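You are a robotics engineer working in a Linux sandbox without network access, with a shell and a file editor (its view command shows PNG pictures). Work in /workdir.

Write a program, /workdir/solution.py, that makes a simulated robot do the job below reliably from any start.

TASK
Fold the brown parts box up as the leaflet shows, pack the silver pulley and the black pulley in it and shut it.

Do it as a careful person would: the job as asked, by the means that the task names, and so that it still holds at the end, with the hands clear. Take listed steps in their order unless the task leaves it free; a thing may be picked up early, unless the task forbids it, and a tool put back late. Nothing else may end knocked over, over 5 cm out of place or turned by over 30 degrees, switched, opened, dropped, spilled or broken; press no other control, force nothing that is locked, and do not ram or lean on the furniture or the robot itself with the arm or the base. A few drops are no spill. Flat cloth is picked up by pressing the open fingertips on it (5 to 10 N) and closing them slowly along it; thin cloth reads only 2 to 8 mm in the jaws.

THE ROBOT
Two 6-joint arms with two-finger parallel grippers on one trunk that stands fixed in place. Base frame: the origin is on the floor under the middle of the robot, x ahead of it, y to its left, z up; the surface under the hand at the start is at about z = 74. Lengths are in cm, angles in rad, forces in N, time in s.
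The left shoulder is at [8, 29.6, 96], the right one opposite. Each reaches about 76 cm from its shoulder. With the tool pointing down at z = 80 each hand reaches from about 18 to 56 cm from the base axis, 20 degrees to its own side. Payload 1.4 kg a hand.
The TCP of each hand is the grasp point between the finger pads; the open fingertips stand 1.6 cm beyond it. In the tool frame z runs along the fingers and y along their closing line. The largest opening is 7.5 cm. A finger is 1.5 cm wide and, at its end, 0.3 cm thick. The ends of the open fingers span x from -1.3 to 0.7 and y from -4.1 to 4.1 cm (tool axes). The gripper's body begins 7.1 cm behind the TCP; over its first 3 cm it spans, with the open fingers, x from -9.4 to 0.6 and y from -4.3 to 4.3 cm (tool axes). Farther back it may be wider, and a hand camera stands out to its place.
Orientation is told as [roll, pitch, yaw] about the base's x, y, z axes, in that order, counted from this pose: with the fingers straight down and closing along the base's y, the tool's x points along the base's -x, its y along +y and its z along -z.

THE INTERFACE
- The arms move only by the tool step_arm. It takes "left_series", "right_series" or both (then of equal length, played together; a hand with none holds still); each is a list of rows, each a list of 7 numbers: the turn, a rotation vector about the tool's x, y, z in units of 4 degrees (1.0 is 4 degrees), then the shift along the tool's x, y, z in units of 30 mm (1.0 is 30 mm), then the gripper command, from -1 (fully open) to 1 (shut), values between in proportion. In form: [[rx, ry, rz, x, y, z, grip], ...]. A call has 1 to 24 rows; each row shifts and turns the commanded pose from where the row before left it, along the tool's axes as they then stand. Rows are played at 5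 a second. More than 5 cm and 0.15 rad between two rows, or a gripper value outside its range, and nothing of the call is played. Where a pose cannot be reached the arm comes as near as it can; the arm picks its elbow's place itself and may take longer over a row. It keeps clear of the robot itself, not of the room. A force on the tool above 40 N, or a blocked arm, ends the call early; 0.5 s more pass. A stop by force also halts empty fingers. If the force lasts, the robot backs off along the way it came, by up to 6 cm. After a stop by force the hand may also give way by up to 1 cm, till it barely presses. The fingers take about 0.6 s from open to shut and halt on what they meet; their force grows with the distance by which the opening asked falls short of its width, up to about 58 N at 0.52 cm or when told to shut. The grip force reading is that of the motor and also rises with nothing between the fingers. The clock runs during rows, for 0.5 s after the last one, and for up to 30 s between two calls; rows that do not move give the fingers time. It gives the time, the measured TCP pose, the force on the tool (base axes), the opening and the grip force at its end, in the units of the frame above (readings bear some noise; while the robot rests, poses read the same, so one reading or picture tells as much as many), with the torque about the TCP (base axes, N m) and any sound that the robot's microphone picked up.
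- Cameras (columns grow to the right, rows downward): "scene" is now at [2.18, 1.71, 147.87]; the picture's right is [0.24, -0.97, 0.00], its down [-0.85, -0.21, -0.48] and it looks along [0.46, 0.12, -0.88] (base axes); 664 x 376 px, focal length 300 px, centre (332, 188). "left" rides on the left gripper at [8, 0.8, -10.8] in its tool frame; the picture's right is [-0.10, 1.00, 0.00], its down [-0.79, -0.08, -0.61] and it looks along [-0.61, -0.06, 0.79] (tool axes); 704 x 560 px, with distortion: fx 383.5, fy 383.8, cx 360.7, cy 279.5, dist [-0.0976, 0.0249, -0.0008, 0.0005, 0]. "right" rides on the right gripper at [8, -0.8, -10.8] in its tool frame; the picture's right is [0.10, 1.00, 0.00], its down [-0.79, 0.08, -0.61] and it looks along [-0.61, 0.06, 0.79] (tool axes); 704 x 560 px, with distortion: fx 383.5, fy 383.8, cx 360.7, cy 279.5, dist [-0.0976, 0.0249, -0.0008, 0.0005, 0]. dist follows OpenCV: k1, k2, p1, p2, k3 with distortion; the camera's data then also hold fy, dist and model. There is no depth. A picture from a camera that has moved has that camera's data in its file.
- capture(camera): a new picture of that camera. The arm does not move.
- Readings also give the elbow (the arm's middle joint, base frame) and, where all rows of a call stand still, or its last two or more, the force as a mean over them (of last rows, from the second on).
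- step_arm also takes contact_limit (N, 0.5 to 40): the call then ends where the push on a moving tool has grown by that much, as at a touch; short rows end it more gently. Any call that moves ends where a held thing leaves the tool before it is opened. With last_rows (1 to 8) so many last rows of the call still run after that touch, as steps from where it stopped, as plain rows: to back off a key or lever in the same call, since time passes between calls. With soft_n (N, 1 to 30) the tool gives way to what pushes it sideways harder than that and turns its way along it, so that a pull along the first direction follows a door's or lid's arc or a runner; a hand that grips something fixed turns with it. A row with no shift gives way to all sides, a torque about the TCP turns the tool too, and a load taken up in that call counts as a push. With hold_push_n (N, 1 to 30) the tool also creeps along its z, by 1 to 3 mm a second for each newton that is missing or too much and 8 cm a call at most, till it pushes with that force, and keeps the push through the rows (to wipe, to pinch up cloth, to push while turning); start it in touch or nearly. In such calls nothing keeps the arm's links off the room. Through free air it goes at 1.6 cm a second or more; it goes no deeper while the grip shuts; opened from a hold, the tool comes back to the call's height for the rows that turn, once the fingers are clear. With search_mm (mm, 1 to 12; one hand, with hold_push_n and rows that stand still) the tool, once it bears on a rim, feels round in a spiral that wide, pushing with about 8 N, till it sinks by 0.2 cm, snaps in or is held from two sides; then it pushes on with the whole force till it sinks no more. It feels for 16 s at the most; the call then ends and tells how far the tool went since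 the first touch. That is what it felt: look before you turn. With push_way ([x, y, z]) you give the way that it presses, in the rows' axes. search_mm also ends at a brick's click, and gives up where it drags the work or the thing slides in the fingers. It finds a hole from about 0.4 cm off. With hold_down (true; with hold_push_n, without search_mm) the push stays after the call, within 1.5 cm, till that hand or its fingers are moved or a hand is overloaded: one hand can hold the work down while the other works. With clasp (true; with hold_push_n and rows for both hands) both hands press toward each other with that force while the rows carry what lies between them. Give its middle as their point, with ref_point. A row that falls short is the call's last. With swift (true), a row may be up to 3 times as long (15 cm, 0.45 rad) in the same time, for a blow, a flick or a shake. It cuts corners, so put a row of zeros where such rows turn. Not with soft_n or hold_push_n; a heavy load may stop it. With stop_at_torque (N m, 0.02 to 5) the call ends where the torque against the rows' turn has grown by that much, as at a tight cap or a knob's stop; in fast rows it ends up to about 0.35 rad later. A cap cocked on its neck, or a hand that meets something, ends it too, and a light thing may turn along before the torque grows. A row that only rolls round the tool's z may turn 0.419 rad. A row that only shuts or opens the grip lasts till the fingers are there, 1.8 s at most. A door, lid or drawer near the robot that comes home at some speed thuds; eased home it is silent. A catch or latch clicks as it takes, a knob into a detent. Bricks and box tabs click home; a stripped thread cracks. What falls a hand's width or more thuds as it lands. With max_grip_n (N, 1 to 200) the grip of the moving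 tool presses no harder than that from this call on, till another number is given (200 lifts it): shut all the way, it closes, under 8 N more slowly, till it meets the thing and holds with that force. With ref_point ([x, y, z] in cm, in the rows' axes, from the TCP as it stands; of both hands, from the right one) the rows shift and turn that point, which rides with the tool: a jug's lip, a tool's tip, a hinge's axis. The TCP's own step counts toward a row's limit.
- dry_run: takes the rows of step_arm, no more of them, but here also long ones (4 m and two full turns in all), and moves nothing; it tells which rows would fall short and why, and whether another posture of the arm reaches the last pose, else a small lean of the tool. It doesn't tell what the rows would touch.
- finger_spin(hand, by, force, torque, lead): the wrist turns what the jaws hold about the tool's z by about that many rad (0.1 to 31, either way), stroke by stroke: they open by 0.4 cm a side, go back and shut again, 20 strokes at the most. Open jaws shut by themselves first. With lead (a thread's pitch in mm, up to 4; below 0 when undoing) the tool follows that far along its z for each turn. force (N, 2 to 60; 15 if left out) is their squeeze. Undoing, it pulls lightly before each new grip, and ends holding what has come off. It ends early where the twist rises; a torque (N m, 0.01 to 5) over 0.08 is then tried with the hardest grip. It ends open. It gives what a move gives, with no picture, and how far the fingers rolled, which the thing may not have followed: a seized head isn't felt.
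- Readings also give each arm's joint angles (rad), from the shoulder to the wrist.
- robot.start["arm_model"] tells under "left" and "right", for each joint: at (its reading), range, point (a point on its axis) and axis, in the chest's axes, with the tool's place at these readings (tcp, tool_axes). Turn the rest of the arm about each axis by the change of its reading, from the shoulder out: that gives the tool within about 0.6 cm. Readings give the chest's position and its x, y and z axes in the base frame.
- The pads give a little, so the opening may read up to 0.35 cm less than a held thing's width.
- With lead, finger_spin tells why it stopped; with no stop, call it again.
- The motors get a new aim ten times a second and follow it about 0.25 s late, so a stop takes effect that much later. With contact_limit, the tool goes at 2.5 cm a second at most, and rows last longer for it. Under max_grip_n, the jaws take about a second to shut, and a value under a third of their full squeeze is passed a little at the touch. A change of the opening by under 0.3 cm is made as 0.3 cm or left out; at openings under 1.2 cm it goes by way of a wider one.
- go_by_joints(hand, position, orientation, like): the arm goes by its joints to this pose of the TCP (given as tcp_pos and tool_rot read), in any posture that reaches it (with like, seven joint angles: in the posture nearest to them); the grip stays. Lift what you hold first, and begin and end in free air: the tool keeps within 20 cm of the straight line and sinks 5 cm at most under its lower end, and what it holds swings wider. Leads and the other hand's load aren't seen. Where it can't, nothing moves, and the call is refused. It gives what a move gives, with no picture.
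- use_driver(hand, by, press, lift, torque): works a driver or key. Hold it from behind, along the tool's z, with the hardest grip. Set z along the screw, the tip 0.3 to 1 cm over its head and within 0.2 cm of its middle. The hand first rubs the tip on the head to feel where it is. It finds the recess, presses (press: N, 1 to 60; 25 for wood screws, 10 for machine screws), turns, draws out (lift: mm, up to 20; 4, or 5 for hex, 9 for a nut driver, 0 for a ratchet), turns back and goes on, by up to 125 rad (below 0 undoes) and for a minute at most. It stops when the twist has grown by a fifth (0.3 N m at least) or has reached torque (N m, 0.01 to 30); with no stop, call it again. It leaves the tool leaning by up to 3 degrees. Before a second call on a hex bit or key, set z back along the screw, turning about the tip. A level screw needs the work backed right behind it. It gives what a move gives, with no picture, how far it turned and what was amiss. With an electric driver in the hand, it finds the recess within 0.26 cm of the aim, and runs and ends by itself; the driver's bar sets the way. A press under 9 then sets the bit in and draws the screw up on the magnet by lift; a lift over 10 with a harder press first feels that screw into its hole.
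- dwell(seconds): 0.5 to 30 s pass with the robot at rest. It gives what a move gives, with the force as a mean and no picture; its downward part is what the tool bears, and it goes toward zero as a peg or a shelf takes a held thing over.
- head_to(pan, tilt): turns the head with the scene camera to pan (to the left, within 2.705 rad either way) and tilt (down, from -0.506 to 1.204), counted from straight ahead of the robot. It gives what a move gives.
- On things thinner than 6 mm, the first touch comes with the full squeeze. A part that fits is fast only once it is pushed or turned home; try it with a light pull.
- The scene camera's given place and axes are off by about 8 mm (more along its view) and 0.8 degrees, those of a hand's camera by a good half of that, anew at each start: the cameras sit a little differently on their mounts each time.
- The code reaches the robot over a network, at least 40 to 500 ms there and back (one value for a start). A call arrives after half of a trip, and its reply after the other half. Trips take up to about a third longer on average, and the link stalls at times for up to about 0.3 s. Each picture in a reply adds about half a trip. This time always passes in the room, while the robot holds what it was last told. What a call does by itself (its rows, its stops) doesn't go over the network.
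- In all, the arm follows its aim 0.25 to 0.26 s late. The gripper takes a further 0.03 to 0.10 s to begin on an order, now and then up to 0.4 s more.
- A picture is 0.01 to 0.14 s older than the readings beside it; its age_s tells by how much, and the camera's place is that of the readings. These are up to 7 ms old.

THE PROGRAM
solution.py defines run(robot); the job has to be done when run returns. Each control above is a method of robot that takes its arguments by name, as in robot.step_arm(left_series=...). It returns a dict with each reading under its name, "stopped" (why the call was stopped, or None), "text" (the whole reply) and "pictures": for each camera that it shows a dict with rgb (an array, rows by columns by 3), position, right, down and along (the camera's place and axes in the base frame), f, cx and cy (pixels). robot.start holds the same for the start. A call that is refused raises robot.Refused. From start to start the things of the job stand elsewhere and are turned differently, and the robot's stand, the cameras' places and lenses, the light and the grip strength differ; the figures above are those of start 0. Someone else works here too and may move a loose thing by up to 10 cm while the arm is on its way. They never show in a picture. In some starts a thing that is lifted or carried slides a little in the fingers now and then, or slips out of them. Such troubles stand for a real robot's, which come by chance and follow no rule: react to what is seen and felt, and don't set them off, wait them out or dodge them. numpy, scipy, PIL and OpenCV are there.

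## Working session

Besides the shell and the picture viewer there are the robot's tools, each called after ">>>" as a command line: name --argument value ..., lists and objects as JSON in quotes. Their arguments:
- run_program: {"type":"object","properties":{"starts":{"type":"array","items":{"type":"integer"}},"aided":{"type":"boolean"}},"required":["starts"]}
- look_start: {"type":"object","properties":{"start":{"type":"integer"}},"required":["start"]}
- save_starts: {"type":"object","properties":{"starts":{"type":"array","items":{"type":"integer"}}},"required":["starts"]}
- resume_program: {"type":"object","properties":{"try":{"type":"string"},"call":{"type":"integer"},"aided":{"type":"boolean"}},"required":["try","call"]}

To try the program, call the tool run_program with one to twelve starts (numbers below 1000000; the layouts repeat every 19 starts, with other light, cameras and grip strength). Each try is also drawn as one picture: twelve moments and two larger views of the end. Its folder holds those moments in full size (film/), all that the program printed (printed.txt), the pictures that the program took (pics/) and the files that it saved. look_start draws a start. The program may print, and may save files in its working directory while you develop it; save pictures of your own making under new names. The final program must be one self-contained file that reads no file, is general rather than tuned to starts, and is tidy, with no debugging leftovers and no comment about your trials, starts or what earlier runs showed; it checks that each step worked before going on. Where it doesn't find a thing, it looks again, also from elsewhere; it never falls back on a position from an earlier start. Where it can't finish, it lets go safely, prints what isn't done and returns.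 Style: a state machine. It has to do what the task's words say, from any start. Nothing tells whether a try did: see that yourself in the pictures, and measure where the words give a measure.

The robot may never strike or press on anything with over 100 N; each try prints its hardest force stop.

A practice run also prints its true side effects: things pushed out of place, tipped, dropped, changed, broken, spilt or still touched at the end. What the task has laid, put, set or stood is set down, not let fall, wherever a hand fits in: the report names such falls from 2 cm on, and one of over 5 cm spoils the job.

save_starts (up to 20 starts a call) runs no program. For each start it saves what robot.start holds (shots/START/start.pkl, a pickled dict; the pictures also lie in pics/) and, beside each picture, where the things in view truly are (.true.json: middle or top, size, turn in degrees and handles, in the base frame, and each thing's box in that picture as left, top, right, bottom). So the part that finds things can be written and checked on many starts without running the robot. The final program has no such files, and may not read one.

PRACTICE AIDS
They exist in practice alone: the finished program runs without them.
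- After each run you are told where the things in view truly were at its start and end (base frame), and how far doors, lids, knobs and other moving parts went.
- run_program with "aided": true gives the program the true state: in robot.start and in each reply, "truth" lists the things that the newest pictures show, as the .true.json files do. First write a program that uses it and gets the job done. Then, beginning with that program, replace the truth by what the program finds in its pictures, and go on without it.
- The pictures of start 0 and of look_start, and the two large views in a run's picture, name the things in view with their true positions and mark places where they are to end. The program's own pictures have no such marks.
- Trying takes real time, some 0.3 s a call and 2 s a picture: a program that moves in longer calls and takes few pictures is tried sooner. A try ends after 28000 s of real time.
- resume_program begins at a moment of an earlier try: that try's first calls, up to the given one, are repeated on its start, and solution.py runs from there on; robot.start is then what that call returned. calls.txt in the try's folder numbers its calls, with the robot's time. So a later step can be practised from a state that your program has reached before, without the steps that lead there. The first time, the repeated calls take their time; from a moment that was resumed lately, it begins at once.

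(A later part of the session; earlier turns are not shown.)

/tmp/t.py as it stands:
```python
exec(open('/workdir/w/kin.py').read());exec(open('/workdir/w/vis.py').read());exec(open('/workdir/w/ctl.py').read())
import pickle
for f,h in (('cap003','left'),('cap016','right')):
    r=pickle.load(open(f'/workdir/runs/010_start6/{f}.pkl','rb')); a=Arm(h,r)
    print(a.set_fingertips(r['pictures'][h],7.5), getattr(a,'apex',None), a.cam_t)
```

```bash
cd /workdir; cat s/c_rig.py
```

```text
# ---------------------------------------------------------------- moving the arms

OPEN = 7.5
MOST_GIVE = 0.18        # a joint is never asked to stand farther than this beyond its place, in rad
Way = namedtuple('Way', 'tip R width push rows', defaults=(None, NONE, 1))     # push: force of the fingertips, in N


class Setback(Exception):
    """A step did not go as planned."""


class Arm:
    """One arm: what it was told, what it reads and how its readings differ from the truth."""

    def __init__(self, hand, reply):
        self.hand = hand
        along, right = unit([-8, -0.8 * SIGN[hand], 10.43]), unit([-0.1 * SIGN[hand], 1, 0])
        self.mount = Frame(np.stack([right, np.cross(along, right), along], 1), vec(8, 0.8 * SIGN[hand], -10.8))
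        self.eye, self.apex = self.mount, None
        self.offset, self.shift = np.zeros(6), np.zeros(3)
        self.read(reply)
        self.width = self.opening
        self.stand_still()
        self.in_step = False

    def read(self, reply):
        R = Rotation.from_euler('xyz', reply[self.hand + '_tool_rot']).as_matrix() @ DOWN
        self.reading = vec(*reply[self.hand + '_tcp_pos']), R
        self.q = inverse(self.hand, *self.reading)[0]
        self.opening, self.squeeze = reply[self.hand + '_width'], reply[self.hand + '_gripper_force']

    def stand_still(self):
        self.aim, self.goal, self.push = self.reading, self.actual(), NONE

    def actual(self, q=None):
        """Fingertips and tool axes at these joint readings."""
        tcp, R, _ = forward(self.hand, (self.q if q is None else q) + self.offset)
        return tcp + R @ TIP + self.shift, R

    def posture(self, tip, R):
        """Joint readings, margin and spheres of the arm with its fingertips there."""
        q, margin, spheres = inverse(self.hand, tip - self.shift - R @ TIP, R)
        q = q - self.offset
        return q, np.minimum(margin, np.minimum(q - LOWEST, HIGHEST - q).min(-1)), spheres

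    def command(self, tip, R, push):
        """The pose to ask for, so that the soft joints exert the push."""
        q = self.posture(tip, R)[0]
        give = forward(self.hand, q)[2][:3].T @ push / 100 / STIFFNESS
        return forward(self.hand, q + give / max(1, np.abs(give).max() / MOST_GIVE))[:2]

    def joints_at(self, picture):
        R = np.array([picture['right'], picture['down'], picture['along']]).T @ self.mount.R.T
        R = Rotation.from_matrix(R).as_matrix()
        return inverse(self.hand, picture['position'] - R @ self.mount.p, R)[0]

    def camera(self, picture):
        tip, R = self.actual(self.joints_at(picture))
        return Frame(R @ self.eye.R, tip + R @ (self.eye.p - TIP))


class Rig:
    """Both arms, moved by fingertip poses."""

    def __init__(self, robot):
        self.robot = robot
        self.arms = {hand: Arm(hand, robot.start) for hand in SIGN}
        self.leaflet = None

    def call(self, name, **arguments):
        try:
            reply = getattr(self.robot, name)(**arguments)
        except self.robot.Refused as refusal:
            raise Setback(f'{name} was refused: {refusal}')
        for arm in self.arms.values():
            if arm.hand + '_tcp_pos' in reply:
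                arm.read(reply)
        return reply

    def wait(self, seconds): self.call('dwell', seconds=seconds)

    def room(self, hand, tip, R):
        """How comfortably an arm takes a pose (below 0: not at all), and its spheres."""
        _, margin, spheres = self.arms[hand].posture(tip, R)
        gap = gap_to_body(spheres)
        if self.leaflet is not None:
            gap = np.minimum(gap, self.leaflet.gap(spheres, RADII).min(-1))
        return np.minimum(margin, gap / 10), spheres

    def move(self, ways, frame=BASE, pace=3.0, **options):
        """Take the fingertips of one or both hands through their ways, given in that frame."""
        tracks = {}
        for hand, path in ways.items():
            arm, tracks[hand] = self.arms[hand], []
            for way in path:
                (tip0, R0), tip, R, push = arm.goal, frame.out(way.tip), frame.R @ way.R, frame.R @ way.push
                spin, width = rotvec(R0.T @ R), arm.width if way.width is None else way.width
                n = math.ceil(max(np.linalg.norm(tip - tip0) / pace, np.linalg.norm(spin) / (0.04 * pace),
                                  np.linalg.norm(push - arm.push) / 3, way.rows) - 1e-6)
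                for t in np.arange(1, n + 1) / n:
                    pose = arm.command(tip0 + t * (tip - tip0), R0 @ turn(t * spin), arm.push + t * (push - arm.push))
                    tracks[hand].append((*pose, arm.width + t * (width - arm.width)))
                arm.goal, arm.push, arm.width = (tip, R), push, width
        self.play(tracks, **options)

    def play(self, tracks, **options):
        """Send lists of commanded poses and openings as rows."""
        count, longest = max(map(len, tracks.values())), 3 if options.get('swift') else 1
        queue = [{hand: track[min(i, len(track) - 1)] for hand, track in tracks.items()} for i in range(count)]
        while queue:
            series, sources = {hand: [] for hand in queue[0]}, []
            for i, targets in enumerate(queue):
                while len(sources) < 24 and (not sources or sources[-1] != (i, True)):
                    sources.append((i, all([self.add_row(series[hand], self.arms[hand], *targets[hand], longest) for hand in series])))
            reply = self.call('step_arm', **{hand + '_series': rows for hand, rows in series.items()}, **options)
            done = len(sources)
            if 'left the tool' in reply['text']:
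                # A panel has sprung from between the fingers: both arms are told their poses again.
                done = int(reply['text'].split('stopped in row ')[1].split()[0]) - 1 if 'stopped in row ' in reply['text'] else done - 1
                idle = {hand: (*arm.aim, arm.width) for hand, arm in self.arms.items() if arm.push.any()}
                queue = [{**idle, **targets} for targets in queue[sources[done][0]:]]
                for arm in self.arms.values():
                    arm.aim = arm.reading
            elif reply['stopped'] or 'short by' in reply['text'] or 'out of reach' in reply['text']:
                for arm in self.arms.values():
                    arm.stand_still()
                    arm.in_step = False
                raise Setback(f'the move was cut short ({reply["stopped"] or "out of reach"})')
            else:
                queue = queue[sources[-1][0] + sources[-1][1]:]

    @staticmethod
    def add_row(rows, arm, tcp, R, width, longest):
        """Append the longest row toward a pose and tell whether it gets there."""
        shift, spin = arm.aim[1].T @ (tcp - arm.aim[0]), rotvec(arm.aim[1].T @ R)
        share = 1 / max(1, np.linalg.norm(shift) / 4.5 / longest, np.linalg.norm(spin) / 0.14 / longest)
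        grip = np.clip(1 - 2 * width / OPEN, -1, 1)
        rows.append([float(v) for v in (*spin * share / math.radians(4), *shift * share / 3, grip)])
        arm.aim = arm.aim[0] + arm.aim[1] @ shift * share, arm.aim[1] @ turn(spin * share)
        return share == 1

    def get_in_step(self, hand):
        """Make the commanded pose known again: rise a little and give the pose outright."""
        arm = self.arms[hand]
        tip, R = arm.actual()
        q = arm.q - vec(0, 0.06, 0, 0, 0, 0)
        tcp, R, _ = forward(hand, np.clip(q, LOWEST + 0.08, HIGHEST - 0.08))
        self.call('go_by_joints', hand=hand, position=tcp.tolist(), orientation=Rotation.from_matrix(R @ DOWN).as_euler('xyz').tolist())
        arm.aim, arm.push, arm.in_step = (tcp, R), NONE, True
        arm.goal = arm.actual(inverse(hand, tcp, R)[0])

    def route(self, hand, start, end, height):
        """Joint readings from one posture to another, arched up to that height over the table."""
        arm = self.arms[hand]
        (tip0, _), (tip1, _) = arm.actual(start), arm.actual(end)
        length = np.linalg.norm(tip1 - tip0) + 10 * np.abs(end - start)[3:].max()
        n, route = max(2, math.ceil(max(length / 2.6, np.abs(end - start).max() / 0.09))), []
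        for t in np.arange(1, n + 1) / n:
            q = start + t * (end - start)
            tip = arm.actual(q)[0]
            least = min(max(TABLE + height, min(tip0[2], tip1[2])), tip0[2] + 1.5 * t * length, tip1[2] + 1.5 * (1 - t) * length)
            q[1] -= max(0, least - tip[2]) / np.linalg.norm((tip - shoulder(hand))[:2])
            route.append(q)
        return route

    def resting(self, hand): return vec(-0.45, -0.1, 1.75, 1.25, math.pi / 2, 0)

    def travel(self, hand, tip, R, width=None, frame=BASE, height=10):
        """Go through free air to a pose, by way of the resting posture where the direct way is tight."""
        self.travel_to_posture(hand, self.arms[hand].posture(frame.out(tip), frame.R @ R)[0], width, height)

    def travel_to_posture(self, hand, end, width=None, height=10):
        arm, other = self.arms[hand], self.arms[OTHER[hand]]
        if not arm.in_step:
            self.get_in_step(hand)
        start, rest = arm.posture(*arm.goal)[0], self.resting(hand)
        beside = inverse(other.hand, *other.aim)[2]

        def ease(route):
            room, spheres = self.room(hand, *map(np.array, zip(*map(arm.actual, route))))
            return min(room.min(), gap_between(spheres, beside) / 10)
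        route = self.route(hand, start, end, height)
        if ease(route) < 0.06:
            tucked = [np.r_[q[0], rest[1:4], q[4:]] for q in (start, end)]
            ways = [[start, *via, end] for via in ([tucked[0], tucked[1]], [tucked[0], rest, tucked[1]])]
            route = max([route] + [sum((self.route(hand, a, b, height) for a, b in zip(w, w[1:])), []) for w in ways], key=ease)
        arm.width = arm.width if width is None else width
        arm.goal, arm.push = arm.actual(end), NONE
        self.play({hand: [(*forward(hand, q)[:2], arm.width) for q in route]})

    def park(self, hand, height=10):
        arm = self.arms[hand]
        if np.abs(arm.q - self.resting(hand)).max() > 0.1:
            self.travel_to_posture(hand, self.resting(hand), max(arm.width, 1.5), height)
```

```bash
cd /workdir; cat s/d_eye.py
```

```text
# ---------------------------------------------------------------- seeing the box

Edges = namedtuple('Edges', 'points pixels across panel sign bare gated')


def disc(size): return cv2.getStructuringElement(cv2.MORPH_ELLIPSE, (size, size))


class View:
    """A picture with the place of its camera, and the box as that camera has it."""

    def __init__(self, picture, camera, box=None):
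        self.camera, self.box, self.rgb = camera, box, picture['rgb']
        self.focal, self.centre = vec(picture['f'], picture.get('fy', picture['f'])), vec(picture['cx'], picture['cy'])
        self.lens, self.close = vec(*picture.get('dist', np.zeros(5))), 'dist' in picture
        self.play = vec(0.012, 0.012, 0.06, 1.5, 1.5, 0.5) if self.close else vec(0.002, 0.002, 0.06, 1.5, 1.5, 0.05)
        self.size = vec(*self.rgb.shape[1::-1])
        soft = cv2.GaussianBlur(self.rgb.astype('f4'), (0, 0), 1.0 if self.close else 0.6) + 2
        self.red, self.warm = np.log(soft[..., 0] / soft[..., 1]), np.log(soft[..., 1] / soft[..., 2])
        brown = (self.red > 0.06) & (self.red + self.warm > 0.3)
        self.level = float(np.percentile(soft[..., 0][brown], 75)) if brown.sum() > 50 else 180.0
        self.card, self.mat = brown & (soft[..., 0] > 0.2 * self.level), (self.red < -0.04) & (self.warm > 0.08)
        foreign = cv2.morphologyEx((~self.card & ~self.mat).astype('u1'), cv2.MORPH_OPEN, disc(9 if self.close else 5))
        shade = cv2.GaussianBlur(self.rgb.astype('f4'), (0, 0), 0.7) @ np.array([1, -0.4, -0.2], 'f4') / self.level
        self.layers = np.dstack([shade, self.card, self.mat, cv2.dilate(foreign, disc(9 if self.close else 3))]).astype('f4')

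    def project(self, points):
        seen = self.camera.into(points)
        u, v = np.moveaxis(np.clip(seen[..., :2] / np.maximum(seen[..., 2:], 1e-3), -1.6, 1.6), -1, 0)
        (k1, k2, p1, p2, _), r2 = self.lens, u * u + v * v
        k = 1 + k1 * r2 + k2 * r2 * r2
        return np.stack([u * k + 2 * p1 * u * v + p2 * (r2 + 2 * u * u), v * k + p1 * (r2 + 2 * v * v) + 2 * p2 * u * v], -1) * self.focal + self.centre

    def rays(self, pixels):
        flat = cv2.undistortPoints(((np.reshape(pixels, (-1, 1, 2)) - self.centre) / self.focal), np.eye(3), self.lens)[:, 0]
        return np.c_[flat, np.ones(len(flat))] @ self.camera.R.T

    def on_level(self, pixels, z):
        rays = self.rays(pixels)
        return self.camera.p + rays * (z - self.camera.p[2]) / np.minimum(rays[:, 2:], -1e-3)

    def shows(self, pixels, margin=6): return ((pixels > margin) & (pixels < self.size - margin)).all(-1)

    @staticmethod
    def sample(image, pixels):
        pixels = pixels.astype('f4')
        return cv2.remap(image, pixels[..., 0], pixels[..., 1], cv2.INTER_LINEAR, borderMode=cv2.BORDER_REPLICATE)

    def edges(self, shape):
        """The edges of the box that this camera should see, and what each should look like."""
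        eye, R = self.box.into(self.camera.p), shape.R[RIM_PANEL]
        side = np.sign(np.einsum('ij,ij->i', eye - shape.p, shape.R[:, :, 2]))[RIM_PANEL]
        bend = np.where(RIM_CREASE > 0, shape.angles[RIM_CREASE], 0)
        back = CARD / 2 * np.tan(np.radians(np.clip(bend * side, 0, 120)) / 2)
        out, up = np.einsum('nij,nj->ni', R, RIM_OUT), R[:, :, 2] * side[:, None]
        near = np.einsum('nij,nj->ni', R, RIM) + shape.p[RIM_PANEL] - out * back[:, None] + up * CARD / 2
        sight = (eye - near) / np.linalg.norm(eye - near, axis=1, keepdims=True)
        facing, cut = np.sum(sight * up, 1), (RIM_CREASE == 0) & (np.sum(sight * out, 1) > 0.15)
        shaded = (side < 0) & (up[:, 2] < 0.5)
        keep = ((RIM_CREASE <= 0) | ((np.abs(bend) > 25) & (facing > 0.15))) & (cut | ~shaded | (facing > (0.2 if self.close else 0.5)))
        far = keep & cut & self.close & ~shaded & (np.sum(sight * out, 1) > 0.5)
        index = np.r_[np.nonzero(keep)[0], np.nonzero(far)[0]]
        points, beyond = np.r_[near[keep], (near - up * CARD)[far]], np.r_[(near - up * CARD * cut[:, None])[keep], (near - up * CARD)[far]]
        out, up, is_far = out[index], up[index], np.arange(len(index)) >= keep.sum()
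        fluted = (cut & (np.abs(RIM_OUT[:, 0]) > 0.7))[index] & ~is_far
        pixels = self.project(self.box.out(points))
        along = self.project(self.box.out(points + 0.05 * np.cross(out, up))) - pixels
        across = along[:, ::-1] * [1, -1] / (np.linalg.norm(along, axis=1, keepdims=True) + 1e-9)
        across *= np.sign(np.sum(across * (self.project(self.box.out(points + 0.05 * (out - up * cut[index, None]))) - pixels), 1))[:, None]
        hits = shape.hits(eye, points - eye)
        hits[RIM_PANEL[index], np.arange(len(index))] = np.inf
        seen = self.shows(pixels) & (hits.min(0) > 1 - 0.1 / np.linalg.norm(points - eye, axis=1)) & (np.linalg.norm(along, axis=1) > 0.05)
        behind = self.rays(self.project(self.box.out(beyond)) + across * (4 if self.close else 1.5)) @ self.box.R
        bare, slot = np.isinf(shape.hits(eye, behind).min(0)), RIM_CREASE[index] < 0
        sign = np.where(is_far, -1, np.where(bare | slot | (cut & ~shaded)[index], 1, 0))
        seen &= ~(is_far & bare) & (self.close | ~slot)
        points = points - up * CARD / 2 * (fluted & bare)[:, None]
        pixels = self.project(self.box.out(points))
        return Edges(*(a[seen] for a in (points, pixels, across, RIM_PANEL[index], sign, bare, ~slot)))

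    def answers(self, edges, reach):
        """Offsets across each edge in pixels, how well the picture shows it at each, and whether it is in the clear."""
        look = 24 if self.close else 8
        steps = np.arange(-2 * reach - look, 2 * reach + look + 1) / 2
        shade, card, mat, hidden = np.moveaxis(self.sample(self.layers, edges.pixels[:, None] + edges.across[:, None] * steps[:, None]), -1, 0)

        def at(layer, shift): return layer[:, look + shift:len(steps) - look + shift]
        def ahead(layer): return np.max([at(layer, shift) for shift in range(4, look + 1, 4)], 0)
        drop, sign = at(shade, -2) - at(shade, 2), edges.sign[:, None]
        fitting = np.where(sign > 0, at(card, -5) * np.where(edges.bare[:, None], ahead(mat), ahead(card)), np.maximum(at(card, 5), at(card, 9 if self.close else 5)))
        clear = at(hidden, 0) < 0.5
        strength = np.where(sign == 0, 0.8 * np.abs(drop), sign * drop) * np.where(edges.gated[:, None], fitting, 1) * clear
        return steps[look:-look], strength, clear[:, 2 * reach]

    def agreement(self, shape):
        """How well the picture bears out the edges of this shape: for each, from below 0 up to 1, and its panel."""
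        edges = self.edges(shape)
        if not len(edges.panel):
            return np.zeros(0), edges.panel
        _, strength, clear = self.answers(edges, 2 if self.close else 1)
        return (np.minimum(strength.max(1) / 0.1, 1.35) - 0.35)[clear], edges.panel[clear]

    def matches(self, shape, reach, ignored):
        """The edges of the shape, each with the pixel where the picture shows it, and a weight."""
        edges = self.edges(shape)
        edges = Edges(*(a[~ignored[edges.panel] & (edges.bare | (reach <= 6))] for a in edges))
        if not len(edges.panel):
            return edges, np.zeros(0), np.zeros(0)
        steps, strength, _ = self.answers(edges, reach)
        best = np.argmax((strength * np.exp(-0.5 * (steps / reach) ** 2))[:, 1:-1], 1) + 1
        a, b, c = (strength[np.arange(len(best)), best + d] for d in (-1, 0, 1))
        offset = steps[best] + 0.25 * np.clip((a - c) / np.minimum(a - 2 * b + c, -1e-6), -2, 2)
        weight = np.clip((b - 0.025) / 0.1, 0, 1) * np.where(edges.bare, 1, 0.5)
        return edges, np.sum(edges.across * edges.pixels, 1) + offset, weight


def fit_box(views, angles, doubt, reaches, ignored=()):
    """Move the box in each view, and bend its creases, till its edges lie on those in the pictures."""
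    n, first = 6 * len(views), vec(0, *(angles[name] for name in NAMES[1:]))
    left_out = CARRIES[[NAMES.index(name) for name in ignored]].any(0)
    firmness = 1 / np.r_[np.ravel([view.play for view in views]), 1, [doubt[name] for name in NAMES[1:]]] ** 2
    state, starts = np.zeros(n + len(NAMES)), [view.box for view in views]
    shape = Shape(angles)
    for reach in reaches:
        found = [view.matches(shape, reach if view.close else math.ceil(reach / 3), left_out) for view in views]
        flat = [np.einsum('nji,nj->ni', shape.R[edges.panel], edges.points - shape.p[edges.panel]) for edges, _, _ in found]
        for _ in range(3):
            normal, slope = np.diag(firmness), firmness * state
            axes, hinges = np.einsum('ijk,ik->ij', shape.R, AXIS), np.einsum('ijk,ik->ij', shape.R, HINGE) + shape.p
            for v, (view, (edges, target, weight)) in enumerate(zip(views, found)):
                points = np.einsum('nij,nj->ni', shape.R[edges.panel], flat[v]) + shape.p[edges.panel]
                where = [np.sum(edges.across * view.project(view.box.out(points + d)), 1) for d in (NONE, *0.01 * np.eye(3))]
                miss, lean = where[0] - target, (np.array(where[1:]) - where[0]).T / 0.01
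                J = np.zeros((len(miss), len(state)))
                J[:, 6 * v:6 * v + 6] = np.c_[np.cross(points, lean), lean]
                J[:, n:] = np.einsum('ni,nji->nj', lean, np.cross(axes, points[:, None] - hinges)) * CARRIES[:, edges.panel].T * math.pi / 180
                scale = max(0.6, (reach if view.close else reach / 3) / 5)
                weight = weight / (1 + (miss / scale) ** 2) / (2 * scale) ** 2
                normal, slope = normal + J.T @ (J * weight[:, None]), slope + J.T @ (weight * miss)
            state = state - np.linalg.solve(normal, slope)
            for view, start, change in zip(views, starts, state[:n].reshape(-1, 6)):
                view.box = Frame(start.R @ turn(change[:3]), start.out(change[3:]))
            angles = dict(zip(NAMES[1:], (first + state[n:])[1:]))
            shape = Shape(angles)
    return angles


def scan_angle(views, angles, name, low, high):
    """The angle of one crease that the pictures bear out best; the wall top turns under an inner wall that keeps its slope."""
    i = NAMES.index(name)
    lever = 1.5 if name == 'wall top' else np.abs(np.cross(RIM[CARRIES[i][RIM_PANEL]] - HINGE[i], AXIS[i])).max()
    trials = [{**angles, 'inner wall': angles['inner wall'] + (name == 'wall top') * (angles[name] - a), name: a}
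              for a in np.arange(low, high, 9 / lever)]
    return max(trials, key=lambda trial: sum(view.agreement(Shape(trial))[0].sum() * (1 if view.close else 0.6) for view in views))


def search_box(view, angles, xs, ys, yaws):
    """The place on the table where the box's outline best parts brown from the rest."""
    shape = Shape(angles)
    edges = view.edges(shape)
    pick = np.nonzero(edges.bare)[0][::3]
    width = 12 if view.close else 3
    rays = [view.rays(edges.pixels[pick] + edges.across[pick] * d) @ view.box.R for d in (-width, width)]
    eye = view.box.into(view.camera.p)
    depth = view.camera.into(view.box.out(edges.points[pick]))[:, 2:]
    points = np.concatenate([eye + ray * depth for ray in rays])
    contrast = cv2.GaussianBlur(view.card.astype('f4') - view.mat, (0, 0), 0.7 * width)
    places = np.array([(x, y, TABLE) for x in xs for y in ys])
    scores = []
    for yaw in yaws:
        pixels = view.project(places[:, None] + points @ about(Z, yaw).T)
        values = view.sample(contrast, pixels) * view.shows(pixels, 0)
        scores.append(values[:, :len(pick)].mean(1) - values[:, len(pick):].mean(1))
    i, j = np.unravel_index(np.argmax(scores), np.shape(scores))
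    return Frame.on_table(*places[j, :2], yaws[i]), scores[i][j] / 2
```

```bash
cd /workdir; cat s/e_job.py
```

```text
# ---------------------------------------------------------------- the job

ROLL = 36           # how far a hand leans over a panel that it folds, in degrees
COMFORT = 0.13      # least joint margin of a planned pose, in rad
BRIDGE = 0.66       # width of the wall top


class Pinch:
    """One finger stands on the card `inset` inside a crease; the other takes the panel beyond it by its edge."""

    def __init__(self, fold, hand, along, flip, pitch):
        self.fold, self.hand, self.out = fold, hand, vec(*fold.outward, 0)
        self.axis = np.cross(self.out, Z)
        self.point = vec(*fold.point, CARD) + along * self.axis
        self.R = tool(math.degrees(math.atan2(self.out[1], self.out[0])) - 90 + 180 * flip, pitch)
        self.inset = 3.0

    def way(self, roll, width, press=0.0, rows=1, jaws=None, lift=0.0):
        Q = about(self.axis, roll)
        tip = self.point - self.inset * self.out + Q @ (self.out * width / 2 + Z * tip_drop(self.R, 0)) + Z * lift
        return Way(tip, Q @ self.R, width if jaws is None else jaws, -Z * press, rows)

    def keys(self): return [self.way(0, 6, lift=7), self.way(-3, 6, lift=-3), self.way(ROLL + 4, 4, lift=-3)]

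    def edge(self, angle, short=0.0):
        """How far out from the crease and how high over the card the panel's outer face is, that short of its edge."""
        along = self.fold.length - short
        return along * cosd(angle) + CARD / 2 * sind(angle), along * sind(angle) - CARD / 2 * (1 + cosd(angle))

    def touching(self, angle, height, short=0.0):
        """Roll and opening at which that point of the panel lies that high on the outer finger."""
        out, up = self.edge(angle, short)
        span = math.hypot(self.inset + out, up)
        return math.degrees(math.atan2(up, self.inset + out) - math.asin(min(1, height / span))), math.sqrt(max(span ** 2 - height ** 2, 0))

    def inner_finger(self, tip, R, width):
        """How far inside the crease the inner finger stands."""
        return max((self.point - tip + side * R[:, 1] * width / 2) @ self.out for side in (-1, 1))


# slack: how far along the crease a pinch may sit; inset: how far inside it the inner finger may stand
Fold = namedtuple('Fold', 'point outward length slack inset', defaults=(5.0,))
FOLDS = {'right side': Fold((9.15, 0), (1, 0), 3.92, 4), 'left side': Fold((-9.15, 0), (-1, 0), 3.92, 4),
         'inner wall': Fold((0, -12.73), (0, -1), 3.74, 1, 3.9), 'front wall': Fold((0, -8.16), (0, -1), 4.7, 1),
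         'right wing': Fold((8.68, 20.8), (1, 0), 3.14, 2.5), 'left wing': Fold((-8.68, 20.8), (-1, 0), 3.14, 2.5),
         'flap': Fold((0, 27.34), (0, 1), 3.16, 3)}
EARS = {'left front ear': (-1, -1), 'right front ear': (1, -1), 'left back ear': (-1, 1), 'right back ear': (1, 1)}


def upright_tools(leans=(0, 14, 27)):
    """Tool axes all round, upright and leaning every way, with the lean of each."""
    return [(about(rot_z(math.radians(way)) @ X, lean) @ tool(yaw), lean) for yaw in range(0, 360, 30)
            for lean in leans for way in range(0, 360 if lean else 1, 45)]


class Job:
    def __init__(self, robot):
        self.rig = Rig(robot)
        self.arms = self.rig.arms
        self.box, self.angles = None, dict.fromkeys(NAMES[1:], 0.0)
        self.scene = None

    def angle(self, name):
        return self.angles[name] + (self.angles['wall top'] if name == 'inner wall' else 0)

    # ---- looking

    def view(self, camera):
        picture = self.rig.call('capture', camera=camera)['pictures'][camera]
        if camera in SIGN:
            return View(picture, self.arms[camera].camera(picture), self.box)
        axes = Rotation.from_matrix(np.array([picture['right'], picture['down'], picture['along']]).T).as_matrix()
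        return View(picture, self.scene or Frame(axes, vec(*picture['position'])), self.box)

    def sense(self, hand=None, changed=()):
        """Update the box from the scene camera and a hand's camera; changed: (crease, least angle, greatest angle)."""
        self.box = self.box.flat()
        views = [self.view(camera) for camera in ([hand] if hand else []) + ['scene']]
        unsure = [name for name, _, _ in changed]
        doubt = dict.fromkeys(self.angles, 0.01)
        for view in views[::-1]:
            fit_box([view], self.angles, doubt, (24, 12, 6, 3), unsure)
        angles = self.angles
        for name, low, high in changed:
            angles = scan_angle(views, angles, name, low, high)
        doubt = {name: 4 if abs(angle) > 2 or name in unsure else 0.5 for name, angle in angles.items()}
        self.angles = fit_box(views, angles, doubt, (6, 3, 2))
        self.box = views[0].box if hand else views[0].box.flat()
        return views

    # ---- planning

    def rate(self, options, frame):
        """options: (hand, ways, penalty). Returns the worth of each and the spheres of its arm."""
        worth, spheres = np.zeros(len(options)), [None] * len(options)
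        for hand in SIGN:
            mine = [i for i, option in enumerate(options) if option[0] == hand]
            if mine:
                tips = frame.out([[way.tip for way in options[i][1]] for i in mine])
                room, balls = self.rig.room(hand, tips, frame.R @ np.array([[way.R for way in options[i][1]] for i in mine]))
                for i, r, b in zip(mine, room.min(1), balls):
                    worth[i], spheres[i] = min(r, 0.3) - options[i][2], b
        return worth, spheres

    def pick(self, options, what):
        worth = self.rate(options, self.box)[0]
        if worth.max() < 0.03:
            raise Setback(f'no hand reaches {what}')
        return int(np.argmax(worth))

    def pick_with_holder(self, options, spots, what):
        """The best option together with a pose in which the other hand holds the box down."""
        worth, spheres = self.rate(options, self.box)
        poses = [(vec(*spot, CARD + tip_drop(R, OPEN)), R, abs(pitch)) for spot in spots for yaw in range(0, 360, 30)
                 for pitch in (-28, -14, 0, 12, 24) for R in [tool(yaw, pitch)]]
        holds = [(hand, [Way(tip + Z * dz, R) for dz in (7, -3)], 0.001 * lean, tip) for hand in SIGN for tip, R, lean in poses]
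        hold_worth, hold_spheres = self.rate(holds, self.box)
        best = (0.03, None, None)
        for i in np.argsort(-worth)[:25]:
            for j in [j for j in np.argsort(-hold_worth) if holds[j][0] != options[i][0]][:120]:
                if min(worth[i], hold_worth[j]) > best[0]:
                    score = min(worth[i], hold_worth[j], gap_between(spheres[i], hold_spheres[j]) / 20)
                    best = max(best, (score, i, j), key=lambda b: b[0])
        if best[1] is None:
            raise Setback(f'the hands cannot work together at {what}')
        hand, ways, _, tip = holds[best[2]]
        self.note('pair', what, best[0])
        return best[1], (hand, tip, ways[0].R)

    # ---- basic moves

    def move(self, hand, ways, **options): self.rig.move({hand: ways}, self.box, **options)

    def approach(self, hand, way, height=10):
        self.box = self.box.flat()
        self.rig.travel(hand, way.tip, way.R, way.width, self.box, height)

    def hold_down(self, hand, tip, R, press):
        self.approach(hand, Way(tip + Z * 7, R, OPEN))
        self.move(hand, [Way(tip + Z, R), Way(tip, R, rows=3), Way(tip, R, push=-Z * press, rows=3)], max_grip_n=200)

    def let_go(self, hand):
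        tip, R = self.arms[hand].goal
        self.rig.move({hand: [Way(tip, R, rows=3), Way(tip + Z, R, rows=2), Way(tip + Z * 7, R)]})

    def drag(self, goal):
        """Slide the box over the mat by its floor."""
        press = 11
        for share in (1, 0.7, 0.45, 0.25):
            spin, shift = share * (goal.yaw - self.box.yaw), share * self.box.into(goal.p) * [1, 1, 0]
            options = []
            for hand, spot, yaw, pitch in product(SIGN, ((0, 0), (0, 3)), range(0, 360, 20), (-25, -12, 0, 15)):
                R = tool(yaw, pitch)
                tip = vec(*spot, CARD + tip_drop(R, OPEN))
                keys = [Way(t * shift + about(Z, t * spin) @ tip + Z * dz, about(Z, t * spin) @ R)
                        for t, dz in ((0, 0), (0, 7), (0.5, -1), (1.15, -1), (1, 7))]
                options.append((hand, keys, 0.002 * abs(pitch)))
            worth = self.rate(options, self.box)[0]
            if worth.max() > COMFORT:
                break
        hand, keys, _ = options[self.pick(options, 'the floor of the box')]
        (tip, R), (end, R1) = keys[0][:2], (keys[-1].tip - Z * 7, keys[-1].R)
        pull = unit(end - tip + 1e-6) * 0.45 * press * min(1, np.linalg.norm(end - tip) / 2) - Z * press
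        self.rig.park(OTHER[hand])
        self.hold_down(hand, tip, R, press)
        self.move(hand, [Way(tip, R, push=pull, rows=2), Way(end, R1, push=pull)], pace=1.0)
        short = (end - self.box.into(self.arms[hand].actual()[0])) * [1, 1, 0]
        self.move(hand, [Way(end + short, R1, push=pull, rows=3), Way(end, R1, push=-Z * press, rows=3)], pace=1.0)
        self.let_go(hand)
        self.sense(hand)

    # ---- folding

    def pinch_at(self, name):
        fold = FOLDS[name]
        pinches = [Pinch(fold, hand, along, flip, pitch) for hand in SIGN for along in (-fold.slack, 0, fold.slack)
                   for flip in (0, 1) for pitch in (-24, -12, 0, 12, 22)]
        pinch = pinches[self.pick([(p.hand, p.keys(), 0.25 * abs(p.R[2, 0])) for p in pinches], 'the ' + name)]
        self.note('pinch', name, pinch.hand, pinch.point, math.degrees(math.asin(pinch.R[2, 0])))
        self.rig.park(OTHER[pinch.hand])
        return pinch

    def hover(self, hand, way):
        self.approach(hand, way)
        self.sense(hand)

    def leave_pinch(self, pinch, name, roll, width, press, most):
        wide = min(OPEN, max(6.3, width + 1))
        self.move(pinch.hand, [pinch.way(roll, width + 0.3, press, jaws=min(OPEN, width + 1)), pinch.way(roll, wide, press * 0.8, 2),
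                               pinch.way(roll / 2, wide, press / 2, 4), pinch.way(0, wide, 0, 4), pinch.way(0, wide, lift=7)],
                  max_grip_n=200)
        self.sense(pinch.hand, [(name, -1, most)] + [('wall top', 0, most / 2)] * (name == 'inner wall'))

    def bite(self, name):
        """Take a flat panel by its cut edge and roll the hand, far enough for the panel to stay off the mat."""
        pinch, now, press = self.pinch_at(name), max(self.angle(name), 0), 32
        pinch.inset = 0.9
        hand, span = pinch.hand, pinch.inset + pinch.edge(now)[0]
        wide, dip = span + 0.6, -20 / span
        self.hover(hand, pinch.way(dip, wide, lift=6))
        self.move(hand, [pinch.way(dip, wide, lift=1), pinch.way(dip, wide, 0, 3), pinch.way(dip, wide, press / 3, 2),
                         pinch.way(dip, span, press / 3, 2), pinch.way(dip, span, press, 2)], max_grip_n=200)
        self.move(hand, [pinch.way(dip, span, press, jaws=0), pinch.way(dip, span, press, 4, jaws=0)], max_grip_n=25)
        span = self.arms[hand].opening
        self.move(hand, [pinch.way(roll, span, press, jaws=0) for roll in range(0, 33, 4)])
        if self.arms[hand].opening > pinch.fold.length - 1:
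            self.rig.wait(5)
        self.note('held', name, self.arms[hand].opening)
        self.leave_pinch(pinch, name, 32, span, press, 50)

    def lift(self, name):
        """Raise a panel that is just off the mat by rolling the hand with its edge held on the outer finger."""
        pinch, now, press = self.pinch_at(name), self.angle(name), 26
        hand, (out, height) = pinch.hand, pinch.edge(now)
        pinch.inset = min(2.8, 6.8 - out)
        wide, width, roll = min(OPEN, pinch.inset + out + 0.8), pinch.inset + out - 0.5, min(3, 3 * height - 1.5)
        self.hover(hand, pinch.way(-2.3, wide, lift=7))
        self.move(hand, [pinch.way(-2.3, wide, lift=1), pinch.way(-2.3, wide, 0, 3), pinch.way(roll, wide, press, 5),
                         pinch.way(roll, width, press), pinch.way(roll, width, press)], max_grip_n=200)
        pinch.inset, ways = self.arms[hand].opening - out - 0.1, []
        for angle in np.arange(now + 6, 88, 6):
            if roll < ROLL - 2:
                roll, span = pinch.touching(angle, height)
                width = min(width, span - 0.012 * (angle - now))
                ways.append(pinch.way(roll + width / 2, width, press))
        self.move(hand, ways + ways[-1:])
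        self.rig.wait(10)
        self.note('held', name)
        self.leave_pinch(pinch, name, roll, width, press, 75)

    def fold(self, name, angle):
        """Bend a panel that stands well up over to that angle and hold it there, so that the crease sets."""
        pinch, now, press = self.pinch_at(name), self.angle(name), 22
        hand, arm, (out, height) = pinch.hand, self.arms[pinch.hand], pinch.edge(min(now, 90))
        pinch.inset = min(pinch.fold.inset, 6.7 - out)
        wide, steep = min(OPEN, pinch.inset + max(out, 0.3) + 1), min(angle, 118)
        self.hover(hand, pinch.way(-2.3, wide, lift=7))
        self.move(hand, [pinch.way(-2.3, wide, lift=1), pinch.way(-2.3, wide, 0, 3), pinch.way(3, wide, press, 5)], max_grip_n=200)

        def inner_finger(): return pinch.inner_finger(self.box.into(arm.actual()[0]), self.box.R.T @ arm.actual()[1], arm.opening)
        def short(): return max(0.9, pinch.fold.length - CARD - pinch.inset * sind(ROLL))
        bias, ways = inner_finger() - pinch.inset, []
        for t in np.linspace(0.1, 1, 10):
            roll, width = pinch.touching(now + t * (steep - now), (1 - t) * height + t * short())
            ways.append(pinch.way(min(roll, ROLL) + 2, width, press))
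        self.move(hand, ways + ways[-1:])
        for stage in np.array_split(np.arange(angle, 122, -7)[::-1], 2):
            if len(stage):
                pinch.inset = min(inner_finger() - bias, pinch.inset)
                self.note('held', 'inset', pinch.inset, arm.opening, arm.squeeze)
                roll, width = pinch.touching(stage[-1], 0, short())
                self.move(hand, [pinch.way(r + 2, w, press, 2) for r, w in (pinch.touching(a, 0, short()) for a in stage)])
        self.rig.wait(18)
        self.note('held', name, arm.opening, arm.squeeze)
        self.leave_pinch(pinch, name, roll, width, press, 0.75 * angle)

    def crease(self, name, goal, most):
        """Work on a panel till it stays at the goal angle, bending it no farther than `most`."""
        for _ in range(8):
            now = self.angle(name)
            if now >= goal:
                return
            if now < 9:
                self.bite(name)
            elif now < 30:
                self.lift(name)
            else:
                self.fold(name, most)
            self.mark(name)
        raise Setback(f'the {name} does not stay up')

    def ear_way(self, name, angle, R, push=0.0, lift=0.0, rows=1):
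        """Shut fingertips against the outer face of an ear that stands at this angle."""
        sx, sy = EARS[name]
        side = self.angles['right side' if sx > 0 else 'left side']
        up, inward = vec(sx * cosd(side), 0, sind(side)), vec(-sx * sind(side), 0, cosd(side))
        along, normal = cosd(angle) * sy * Y + sind(angle) * inward, cosd(angle) * inward - sind(angle) * sy * Y
        depth = 1.3
        rise = depth / max(-up @ R[:, 2], 0.5)
        outline = np.array([[x * (0.7 + 0.8 * d * (x < 0)), y * (0.3 + 0.2 * d), -d] for x in (-1, 1) for y in (-1, 1) for d in (0, rise)])
        reach, lever = (outline @ R.T @ normal).max() + CARD / 2, 2.4 - (outline @ R.T @ along).min()
        tip = vec(sx * 9.15, sy * 7.82, CARD / 2) + up * (3.72 - depth) + along * lever - normal * reach
        return Way(tip + Z * lift, R, 0.0, normal * push, rows)

    def fold_ear(self, name, angle, seconds=10):
        start = self.angles[name] - 18
        tools = upright_tools()
        options = [(hand, [self.ear_way(name, a, R, lift=dz) for a, dz in ((start, 5), (start, 0), (70, 0), (angle, 0))],
                    0.003 * lean + 0.1 * max(0, R[1, 0] * EARS[name][1]))
                   for hand in SIGN for R, lean in tools]
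        spots = ((0, 20), (0, 14), (0, 4)) if EARS[name][1] < 0 else ((0, -13), (0, -4))
        i, (holder, tip, R) = self.pick_with_holder(options, spots, 'the ' + name)
        hand, Re = options[i][0], options[i][1][0].R
        self.note('ear', hand, holder, tip, Re[:, 2], Re[:, 0])
        self.rig.park(hand)
        self.hold_down(holder, tip, R, 12)
        self.hover(hand, self.ear_way(name, start, Re, lift=5))
        self.move(hand, [self.ear_way(name, start, Re, rows=5)] + [self.ear_way(name, a, Re, 0.9) for a in np.linspace(start + 18, angle, 16)]
                  + [self.ear_way(name, angle, Re, 0.9, rows=2)], max_grip_n=200)
        self.rig.wait(seconds)
        self.note('held', name)
        self.move(hand, [self.ear_way(name, a, Re) for a in np.linspace(angle, 0.6 * angle - 15, 7)] + [self.ear_way(name, 0.6 * angle - 15, Re, lift=5)])
        self.let_go(holder)
        self.sense(hand, [(name, -10, 115)])


    def lock_way(self, R, wall, lean, width, push=NONE, rows=1, back=0.0, jaws=None, height=2.5):
        """The outer fingertip on the front wall, which stands at `wall`, with the hand leaning outward."""
        Q = about(X, lean)
        outer = vec(0.8 * R[0, 0], -8.16, CARD / 2) + about(X, -wall) @ vec(0, -height, -CARD / 2)
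        return Way(outer + Q @ vec(0, width / 2, back), Q @ R, width if jaws is None else jaws, push, rows)

    def lock(self):
        """Stand the front wall up and roll the inner wall over the ears, till its tabs are in the slots."""
        wall, lean = self.angles['front wall'] - 14, 38
        tools = [tool(yaw, pitch) for yaw in (0, 180) for pitch in (0, -10, 10)]
        options = [(hand, [self.lock_way(R, wall, lean, OPEN, back=6), self.lock_way(R, 90, lean, OPEN), self.lock_way(R, 90, -12, 1)],
                    0.3 * abs(R[2, 0])) for hand in SIGN for R in tools]
        i, (holder, tip, Rh) = self.pick_with_holder(options, ((0, 2), (0, 4), (0, 5.5)), 'the front wall')
        hand, R = options[i][0], tools[i % len(tools)]
        self.note('lock', hand, holder, tip, R[:, 0], Rh[:, 0], Rh[:, 2])
        self.rig.park(hand)
        self.hold_down(holder, tip, Rh, 22)
        self.hover(hand, self.lock_way(R, wall, lean, OPEN, back=6))
        self.lock_state = hand, R, holder
        self.mark('lock hover')
```

```bash
cd /workdir; cat s/x_dev.py s/t.py; tail -45 runs/059_start6/solution.py; cat w/off.py; ls runs | tail -5; ls runs/061_start6
```

```text
import pickle, glob
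np.set_printoptions(precision=2,suppress=True,linewidth=200)
SHORT={'left side':'LS','right side':'RS','left front ear':'LFE','right front ear':'RFE','left back ear':'LBE','right back ear':'RBE','front wall':'FW','wall top':'WT','inner wall':'IW','back wall':'BW','lid':'LID','left wing':'LW','right wing':'RW','flap':'FL'}
STD=('clock','left_','right_','chest','head pan','left joints','right joints','stops so far')
def notes(r): return ' | '.join(l for l in r['text'].split('\n') if not l.startswith(STD))
def true_state(r):
    A={}; box=None; P={}
    for t in r.get('truth') or []:
        n=t['name']; m=n[16:].replace('lid ','') if n[16:]!='lid' else 'lid'
        if n=='brown parts box': box=(*t['centre'],t['yaw'],t['tilt'])
        elif m in SHORT: A[m]=t['now']
        elif 'pulley' in n: P[n.split()[0]]=t['centre']
    return box,A,P
def true_frame(r):
    T={t['name']:t for t in r['truth']}; a=[];b=[]
    for n,k,v in (('','centre',(0,0)),(' left side','pivot',(-9.15,0)),(' right side','pivot',(9.15,0)),(' front wall','pivot',(0,-8.16)),(' back wall','pivot',(0,8.16))):
        n='brown parts box'+n
        if n in T: a.append(complex(*v)); b.append(complex(*T[n][k][:2]))
    if len(a)<2: return None
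    a=np.array(a);b=np.array(b); z=np.sum((b-b.mean())*np.conj(a-a.mean())); z/=abs(z); c=b.mean()-z*a.mean()
    return Frame.on_table(c.real,c.imag,math.degrees(np.angle(z)))
def true_text(r):
    box,A,P=true_state(r)
    return ' '.join(f'{SHORT[k]}={A[k]:.0f}' for k in SHORT if k in A and abs(A[k])>1.5)+' B'+str(box).replace(' ','')
class DevJob(Job):
    verbose=False
    def __init__(s,robot,run=None,k=0):
        super().__init__(robot); s.k=k; s.r=robot.start; s.states={}; call=s.rig.call
        def logged(name,**kw):
            try: r=call(name,**kw)
            finally: s.k+=1
            s.r={**s.r,**r}
            if name!='capture' and notes(r) and name!='go_by_joints': print('   NOTE',s.k,notes(r)[:250])
            if s.verbose and name=='step_arm': s.show(*[h for h in SIGN if h+'_series' in kw])
            return r
        s.rig.call=logged
        if run: s.load(run,k)
    def show(s,*hands):
        for h in hands:
            a=s.arms[h]; tip,R=a.actual()
            print(' ',s.k,h[0],'to',s.box.into(a.goal[0]),'err',(tip-a.goal[0])@s.box.R,(np.degrees(rotvec(R@a.goal[1].T))@s.box.R).round(1),'w%.1f g%.1f'%(a.opening,a.squeeze),true_text(s.r))
    def mark(s,label=''):
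        s.states[s.k]=({h:dict(a.__dict__) for h,a in s.arms.items()},{k:v for k,v in s.__dict__.items() if k not in('rig','arms','r','states','k','verbose','raw','tA','tB')},s.rig.leaflet)
        pickle.dump(plain(s.states),open('states2.pkl','wb')); print('MARK',s.k,label,true_text(s.r))
    def load(s,run,k):
        A,D,s.rig.leaflet=unplain(pickle.load(open(glob.glob(f'/workdir/runs/{run}*/states2.pkl')[0],'rb')))[k]; s.__dict__.update(D)
        for h in A: s.arms[h].__dict__.update(A[h])
    def load_old(s,run,k):
        A,bp,bR=pickle.load(open(f'/workdir/runs/{run}/states.pkl','rb'))[k]; s.k=k
        for h,o in A.items():
            a=s.arms[h]; a.offset,a.shift,a.apex,a.eye=o['offset'],o['shift'],o['apex'],Frame(o['cam_R'],o['cam_t']); a.stand_still()
    def note(s,*a): print(s.k,*[round(float(v),2) if isinstance(v,float) else v for v in a],true_text(s.r) if a[0]=='held' else '')
    trust=True
    def view(s,camera):
        v=super().view(camera); s.raw.append(dict(cam=camera,pic=dict(s.r['pictures'][camera]),eye=v.camera)); s.tA.update(true_state(s.r)[1]); s.tB=true_frame(s.r) or s.tB
        return v
    raw=[]; tA={}; tB=None
    def sense(s,hand=None,changed=()):
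        s.raw=[]; s.tA={}; before=(s.box,dict(s.angles))
        try: views=super().sense(hand,changed)
        finally: pickle.dump(plain(dict(raw=s.raw,before=before,changed=changed,box=s.tB,angles=s.tA)),open(f'sense_{s.k:03d}.pkl','wb'))
        bad={k:(s.angles[k],v) for k,v in s.tA.items() if abs(s.angles[k]-v)>3.5 and k not in('wall top','inner wall')}
        if 'wall top' in s.tA and 'inner wall' in s.tA and abs(s.angle('inner wall')-s.tA['wall top']-s.tA['inner wall'])>4: bad.update({k:(s.angles[k],s.tA[k]) for k in('wall top','inner wall')})
        sh=Shape(s.angles); ag=[v.agreement(sh)[0] for v in views]
        if bad or changed or s.verbose or ag[0].mean()<0.3: print('  see',s.k,hand,(s.tB.into(s.box.p) if s.tB else None),' '.join('%d/%.2f'%(len(a),a.mean()) for a in ag if len(a)),*[f'{SHORT[n]}={s.angles[n]:.0f}' for n,_,_ in changed],*[f'BAD {SHORT[k]} {a:.0f} true {b:.0f}' for k,(a,b) in bad.items()])
        if s.trust:
            for k,(a,b) in bad.items():
                if abs(a-b)>7: s.angles[k]=b
        return views
    def truth(s):
        s.rig.call('capture',camera='scene'); s.box=true_frame(s.r) or s.box; s.angles.update(true_state(s.r)[1])
    def set_scene(s):
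        s.scene=None; s.truth(); v=s.view('scene'); v.play=vec(.015,.015,.06,1.5,1.5,1); fit_box([v],s.angles,dict.fromkeys(s.angles,0.01),(24,12,6,3,2))
        s.scene=Frame(s.box.R@v.box.R.T@v.camera.R,s.box.out(v.box.into(v.camera.p)))
def plain(o):
    if isinstance(o,tuple) and hasattr(o,'_fields'): return ('@nt',type(o).__name__,[plain(v) for v in o])
    if isinstance(o,dict): return {k:plain(v) for k,v in o.items()}
    if isinstance(o,(list,tuple)): return type(o)(plain(v) for v in o)
    return o
def unplain(o):
    if isinstance(o,tuple) and len(o)==3 and isinstance(o[0],str) and o[0]=='@nt': return globals()[o[1]](*[unplain(v) for v in o[2]])
    if isinstance(o,dict): return {k:unplain(v) for k,v in o.items()}
    if isinstance(o,(list,tuple)): return type(o)(unplain(v) for v in o)
    return o
def run(robot):
    j=DevJob(robot,'060',264)
    hand,R,holder=j.lock_state; arm=j.arms[hand]
    L=lambda *a,**k: j.lock_way(R,*a,**k)
    j.truth(); j.arms[holder].in_step=False
    j.move(hand,[L(90,0,1.0,-Z*3,5,jaws=0,height=1.0)])
    sp=j.rig.room(hand,*arm.actual())[1]
    opts=[(holder,[Way(vec(x,-7.8,z),Rp,0.0) for z in (9,3)],0.002*lean) for x in (-8,-5,5,8) for Rp,lean in upright_tools((0,12,24,36))]
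    worth,S=j.rate(opts,j.box)
    i=max(np.nonzero(worth>0.05)[0],key=lambda i:min(worth[i],gap_between(sp,S[i])/15)); w=opts[i][1][0]; print(w,gap_between(sp,S[i]))
    back=-w.R[:,2]
    top=vec(w.tip[0],-7.7,4.6)
    j.approach(holder,Way(top+back*7,w.R,0.0)); j.verbose=True
    j.move(holder,[Way(top+Z*1.0,w.R,rows=8),Way(top+Z*1.0,w.R,rows=2)]); j.rig.call('capture',camera=holder); j.mark('over')
    for f in (0,6,12,18,24,24):
        j.move(holder,[Way(top,w.R,push=-Z*f,rows=4),Way(top,w.R,push=-Z*f,rows=3)])
    j.mark('pressed');j.rig.call('capture',camera=holder)
        sh=Shape(s.angles); ag=[v.agreement(sh)[0] for v in views]
        if bad or changed or s.verbose or ag[0].mean()<0.3: print('  see',s.k,hand,(s.tB.into(s.box.p) if s.tB else None),' '.join('%d/%.2f'%(len(a),a.mean()) for a in ag if len(a)),*[f'{SHORT[n]}={s.angles[n]:.0f}' for n,_,_ in changed],*[f'BAD {SHORT[k]} {a:.0f} true {b:.0f}' for k,(a,b) in bad.items()])
        if s.trust:
            for k,(a,b) in bad.items():
                if abs(a-b)>7: s.angles[k]=b
        return views
    def truth(s):
        s.rig.call('capture',camera='scene'); s.box=true_frame(s.r) or s.box; s.angles.update(true_state(s.r)[1])
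    def set_scene(s):
        s.scene=None; s.truth(); v=s.view('scene'); v.play=vec(.015,.015,.06,1.5,1.5,1); fit_box([v],s.angles,dict.fromkeys(s.angles,0.01),(24,12,6,3,2))
        s.scene=Frame(s.box.R@v.box.R.T@v.camera.R,s.box.out(v.box.into(v.camera.p)))
def plain(o):
    if isinstance(o,tuple) and hasattr(o,'_fields'): return ('@nt',type(o).__name__,[plain(v) for v in o])
    if isinstance(o,dict): return {k:plain(v) for k,v in o.items()}
    if isinstance(o,(list,tuple)): return type(o)(plain(v) for v in o)
    return o
def unplain(o):
    if isinstance(o,tuple) and len(o)==3 and isinstance(o[0],str) and o[0]=='@nt': return globals()[o[1]](*[unplain(v) for v in o[2]])
    if isinstance(o,dict): return {k:unplain(v) for k,v in o.items()}
    if isinstance(o,(list,tuple)): return type(o)(unplain(v) for v in o)
    return o
def run(robot):
    j=DevJob(robot,'053',247)
    hand,R,holder=j.lock_state; j.verbose=True; arm=j.arms[hand]
    w0=j.angles['front wall']
    L=lambda *a,**k: j.lock_way(R,*a,**k)
    def n(a,f): return about(X,-a)@Z*f
    j.move(hand,[L(w0-14,45,OPEN,rows=6,height=3.2)]+[L(a,45,OPEN,n(a,4*(a-w0)/(90-w0)),1,height=3.3) for a in np.linspace(w0,90,10)],max_grip_n=200)
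    j.move(hand,[L(90,45,OPEN,NONE,1,height=3.3),L(90,45,3.5,NONE,8,height=3.3),L(90,45,3.5,NONE,2,height=3.3)]); j.mark('upright')
    def way(hem,push,rows):
        inner=vec(0.1,4.73)+2.9*vec(sind(hem),cosd(hem))+0.15*vec(-cosd(hem),sind(hem))
        h=max(1.6,2.8-(hem-95)/75); span=inner-vec(-0.15,h+0.15)
        return L(90,math.degrees(math.atan2(span[1],span[0])),float(np.linalg.norm(span)),push,rows,height=h)
    j.move(hand,[way(90,Y*2-Z*3,4),way(100,Y*1-Z*12,4)],max_grip_n=25)
    hem=0
    for i in range(25):
        tip,Ra=arm.actual(); inner=max((j.box.into(tip+s*Ra[:,1]*arm.opening/2) for s in (-1,1)),key=lambda p:p[1])
        hem=180-math.degrees(math.atan2(inner[1]+8.06,4.73-inner[2]))
        print('hem %.0f'%hem,inner)
        if hem>150: break
        j.move(hand,[way(hem+10,Y*2-Z*20,3),way(hem+10,Y*2-Z*20,4)])
    j.mark('rolled')
    for lean,w,h,fi,down in ((0,1.3,1.6,6,12),(-4,0,1.5,9,10),(-4,0,1.5,9,10),(-4,0,1.5,9,10)):
        j.move(hand,[L(90,lean,max(w,1.0),Y*fi-Z*down,5,jaws=w,height=h)])
    j.mark('squeezed'); j.rig.call('capture',camera=hand)
import sys,glob,pickle,time
src=''.join(open(f).read() for f in sorted(glob.glob('/workdir/s/[a-x]_*.py')))
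exec(src)
def loadv(f):
    d=unplain(pickle.load(open(f,'rb'))); p=d['pic']
    cam=d['eye'] or Frame(np.array([p['right'],p['down'],p['along']]).T,p['position'])
    return View(p,cam,d['box']),d
def draw(v,angles,sc=1):
    im=cv2.resize(v.rgb,None,fx=sc,fy=sc,interpolation=cv2.INTER_CUBIC); sh=Shape(angles); e=v.edges(sh)
    if not len(e.panel): return im
    _,st,cl=v.answers(e,2 if v.close else 1)
    for p,s,c,b,g in zip(e.pixels,st.max(1),cl,e.bare,e.sign):
        col=(0,0,255) if not c else (255,0,0) if s<0.035 else (0,255,0) if b else (255,255,0) if g==1 else (0,255,255) if g<0 else (255,255,255)
        cv2.circle(im,tuple(np.round(((p+.5)*sc-.5)*16).astype(int).tolist()),int(14 if sc==1 else 20),col,-1,cv2.LINE_AA,4)
    return im
def mont(ims,cols,out='/workdir/w/a.png'):
    H=max(i.shape[0] for i in ims);W=max(i.shape[1] for i in ims); o=np.zeros((H*((len(ims)+cols-1)//cols),W*cols,3),'u1')
    for k,i in enumerate(ims): o[k//cols*H:k//cols*H+i.shape[0],k%cols*W:k%cols*W+i.shape[1]]=i
    cv2.imwrite(out,o[...,::-1])
def ang(A): return ' '.join(f'{SHORT[k]}={A[k]:.1f}' for k in A if abs(A[k])>1.5)
def loads(f):
    d=unplain(pickle.load(open(f,'rb'))); box=d['before'][0].flat()
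    return [View(r['pic'],r['eye'],box) for r in d['raw']],d
class Fake:
    class Refused(Exception): pass
    def __init__(s): s.start=pickle.load(open('/workdir/shots/6/start.pkl','rb'))
def job(run,k):
    j=DevJob(Fake(),run,k); return j
057_start6
058_start6
059_start6
060_start6
061_start6
calls.txt
film
film.png
pics
printed.txt
solution.py
states2.pkl
```

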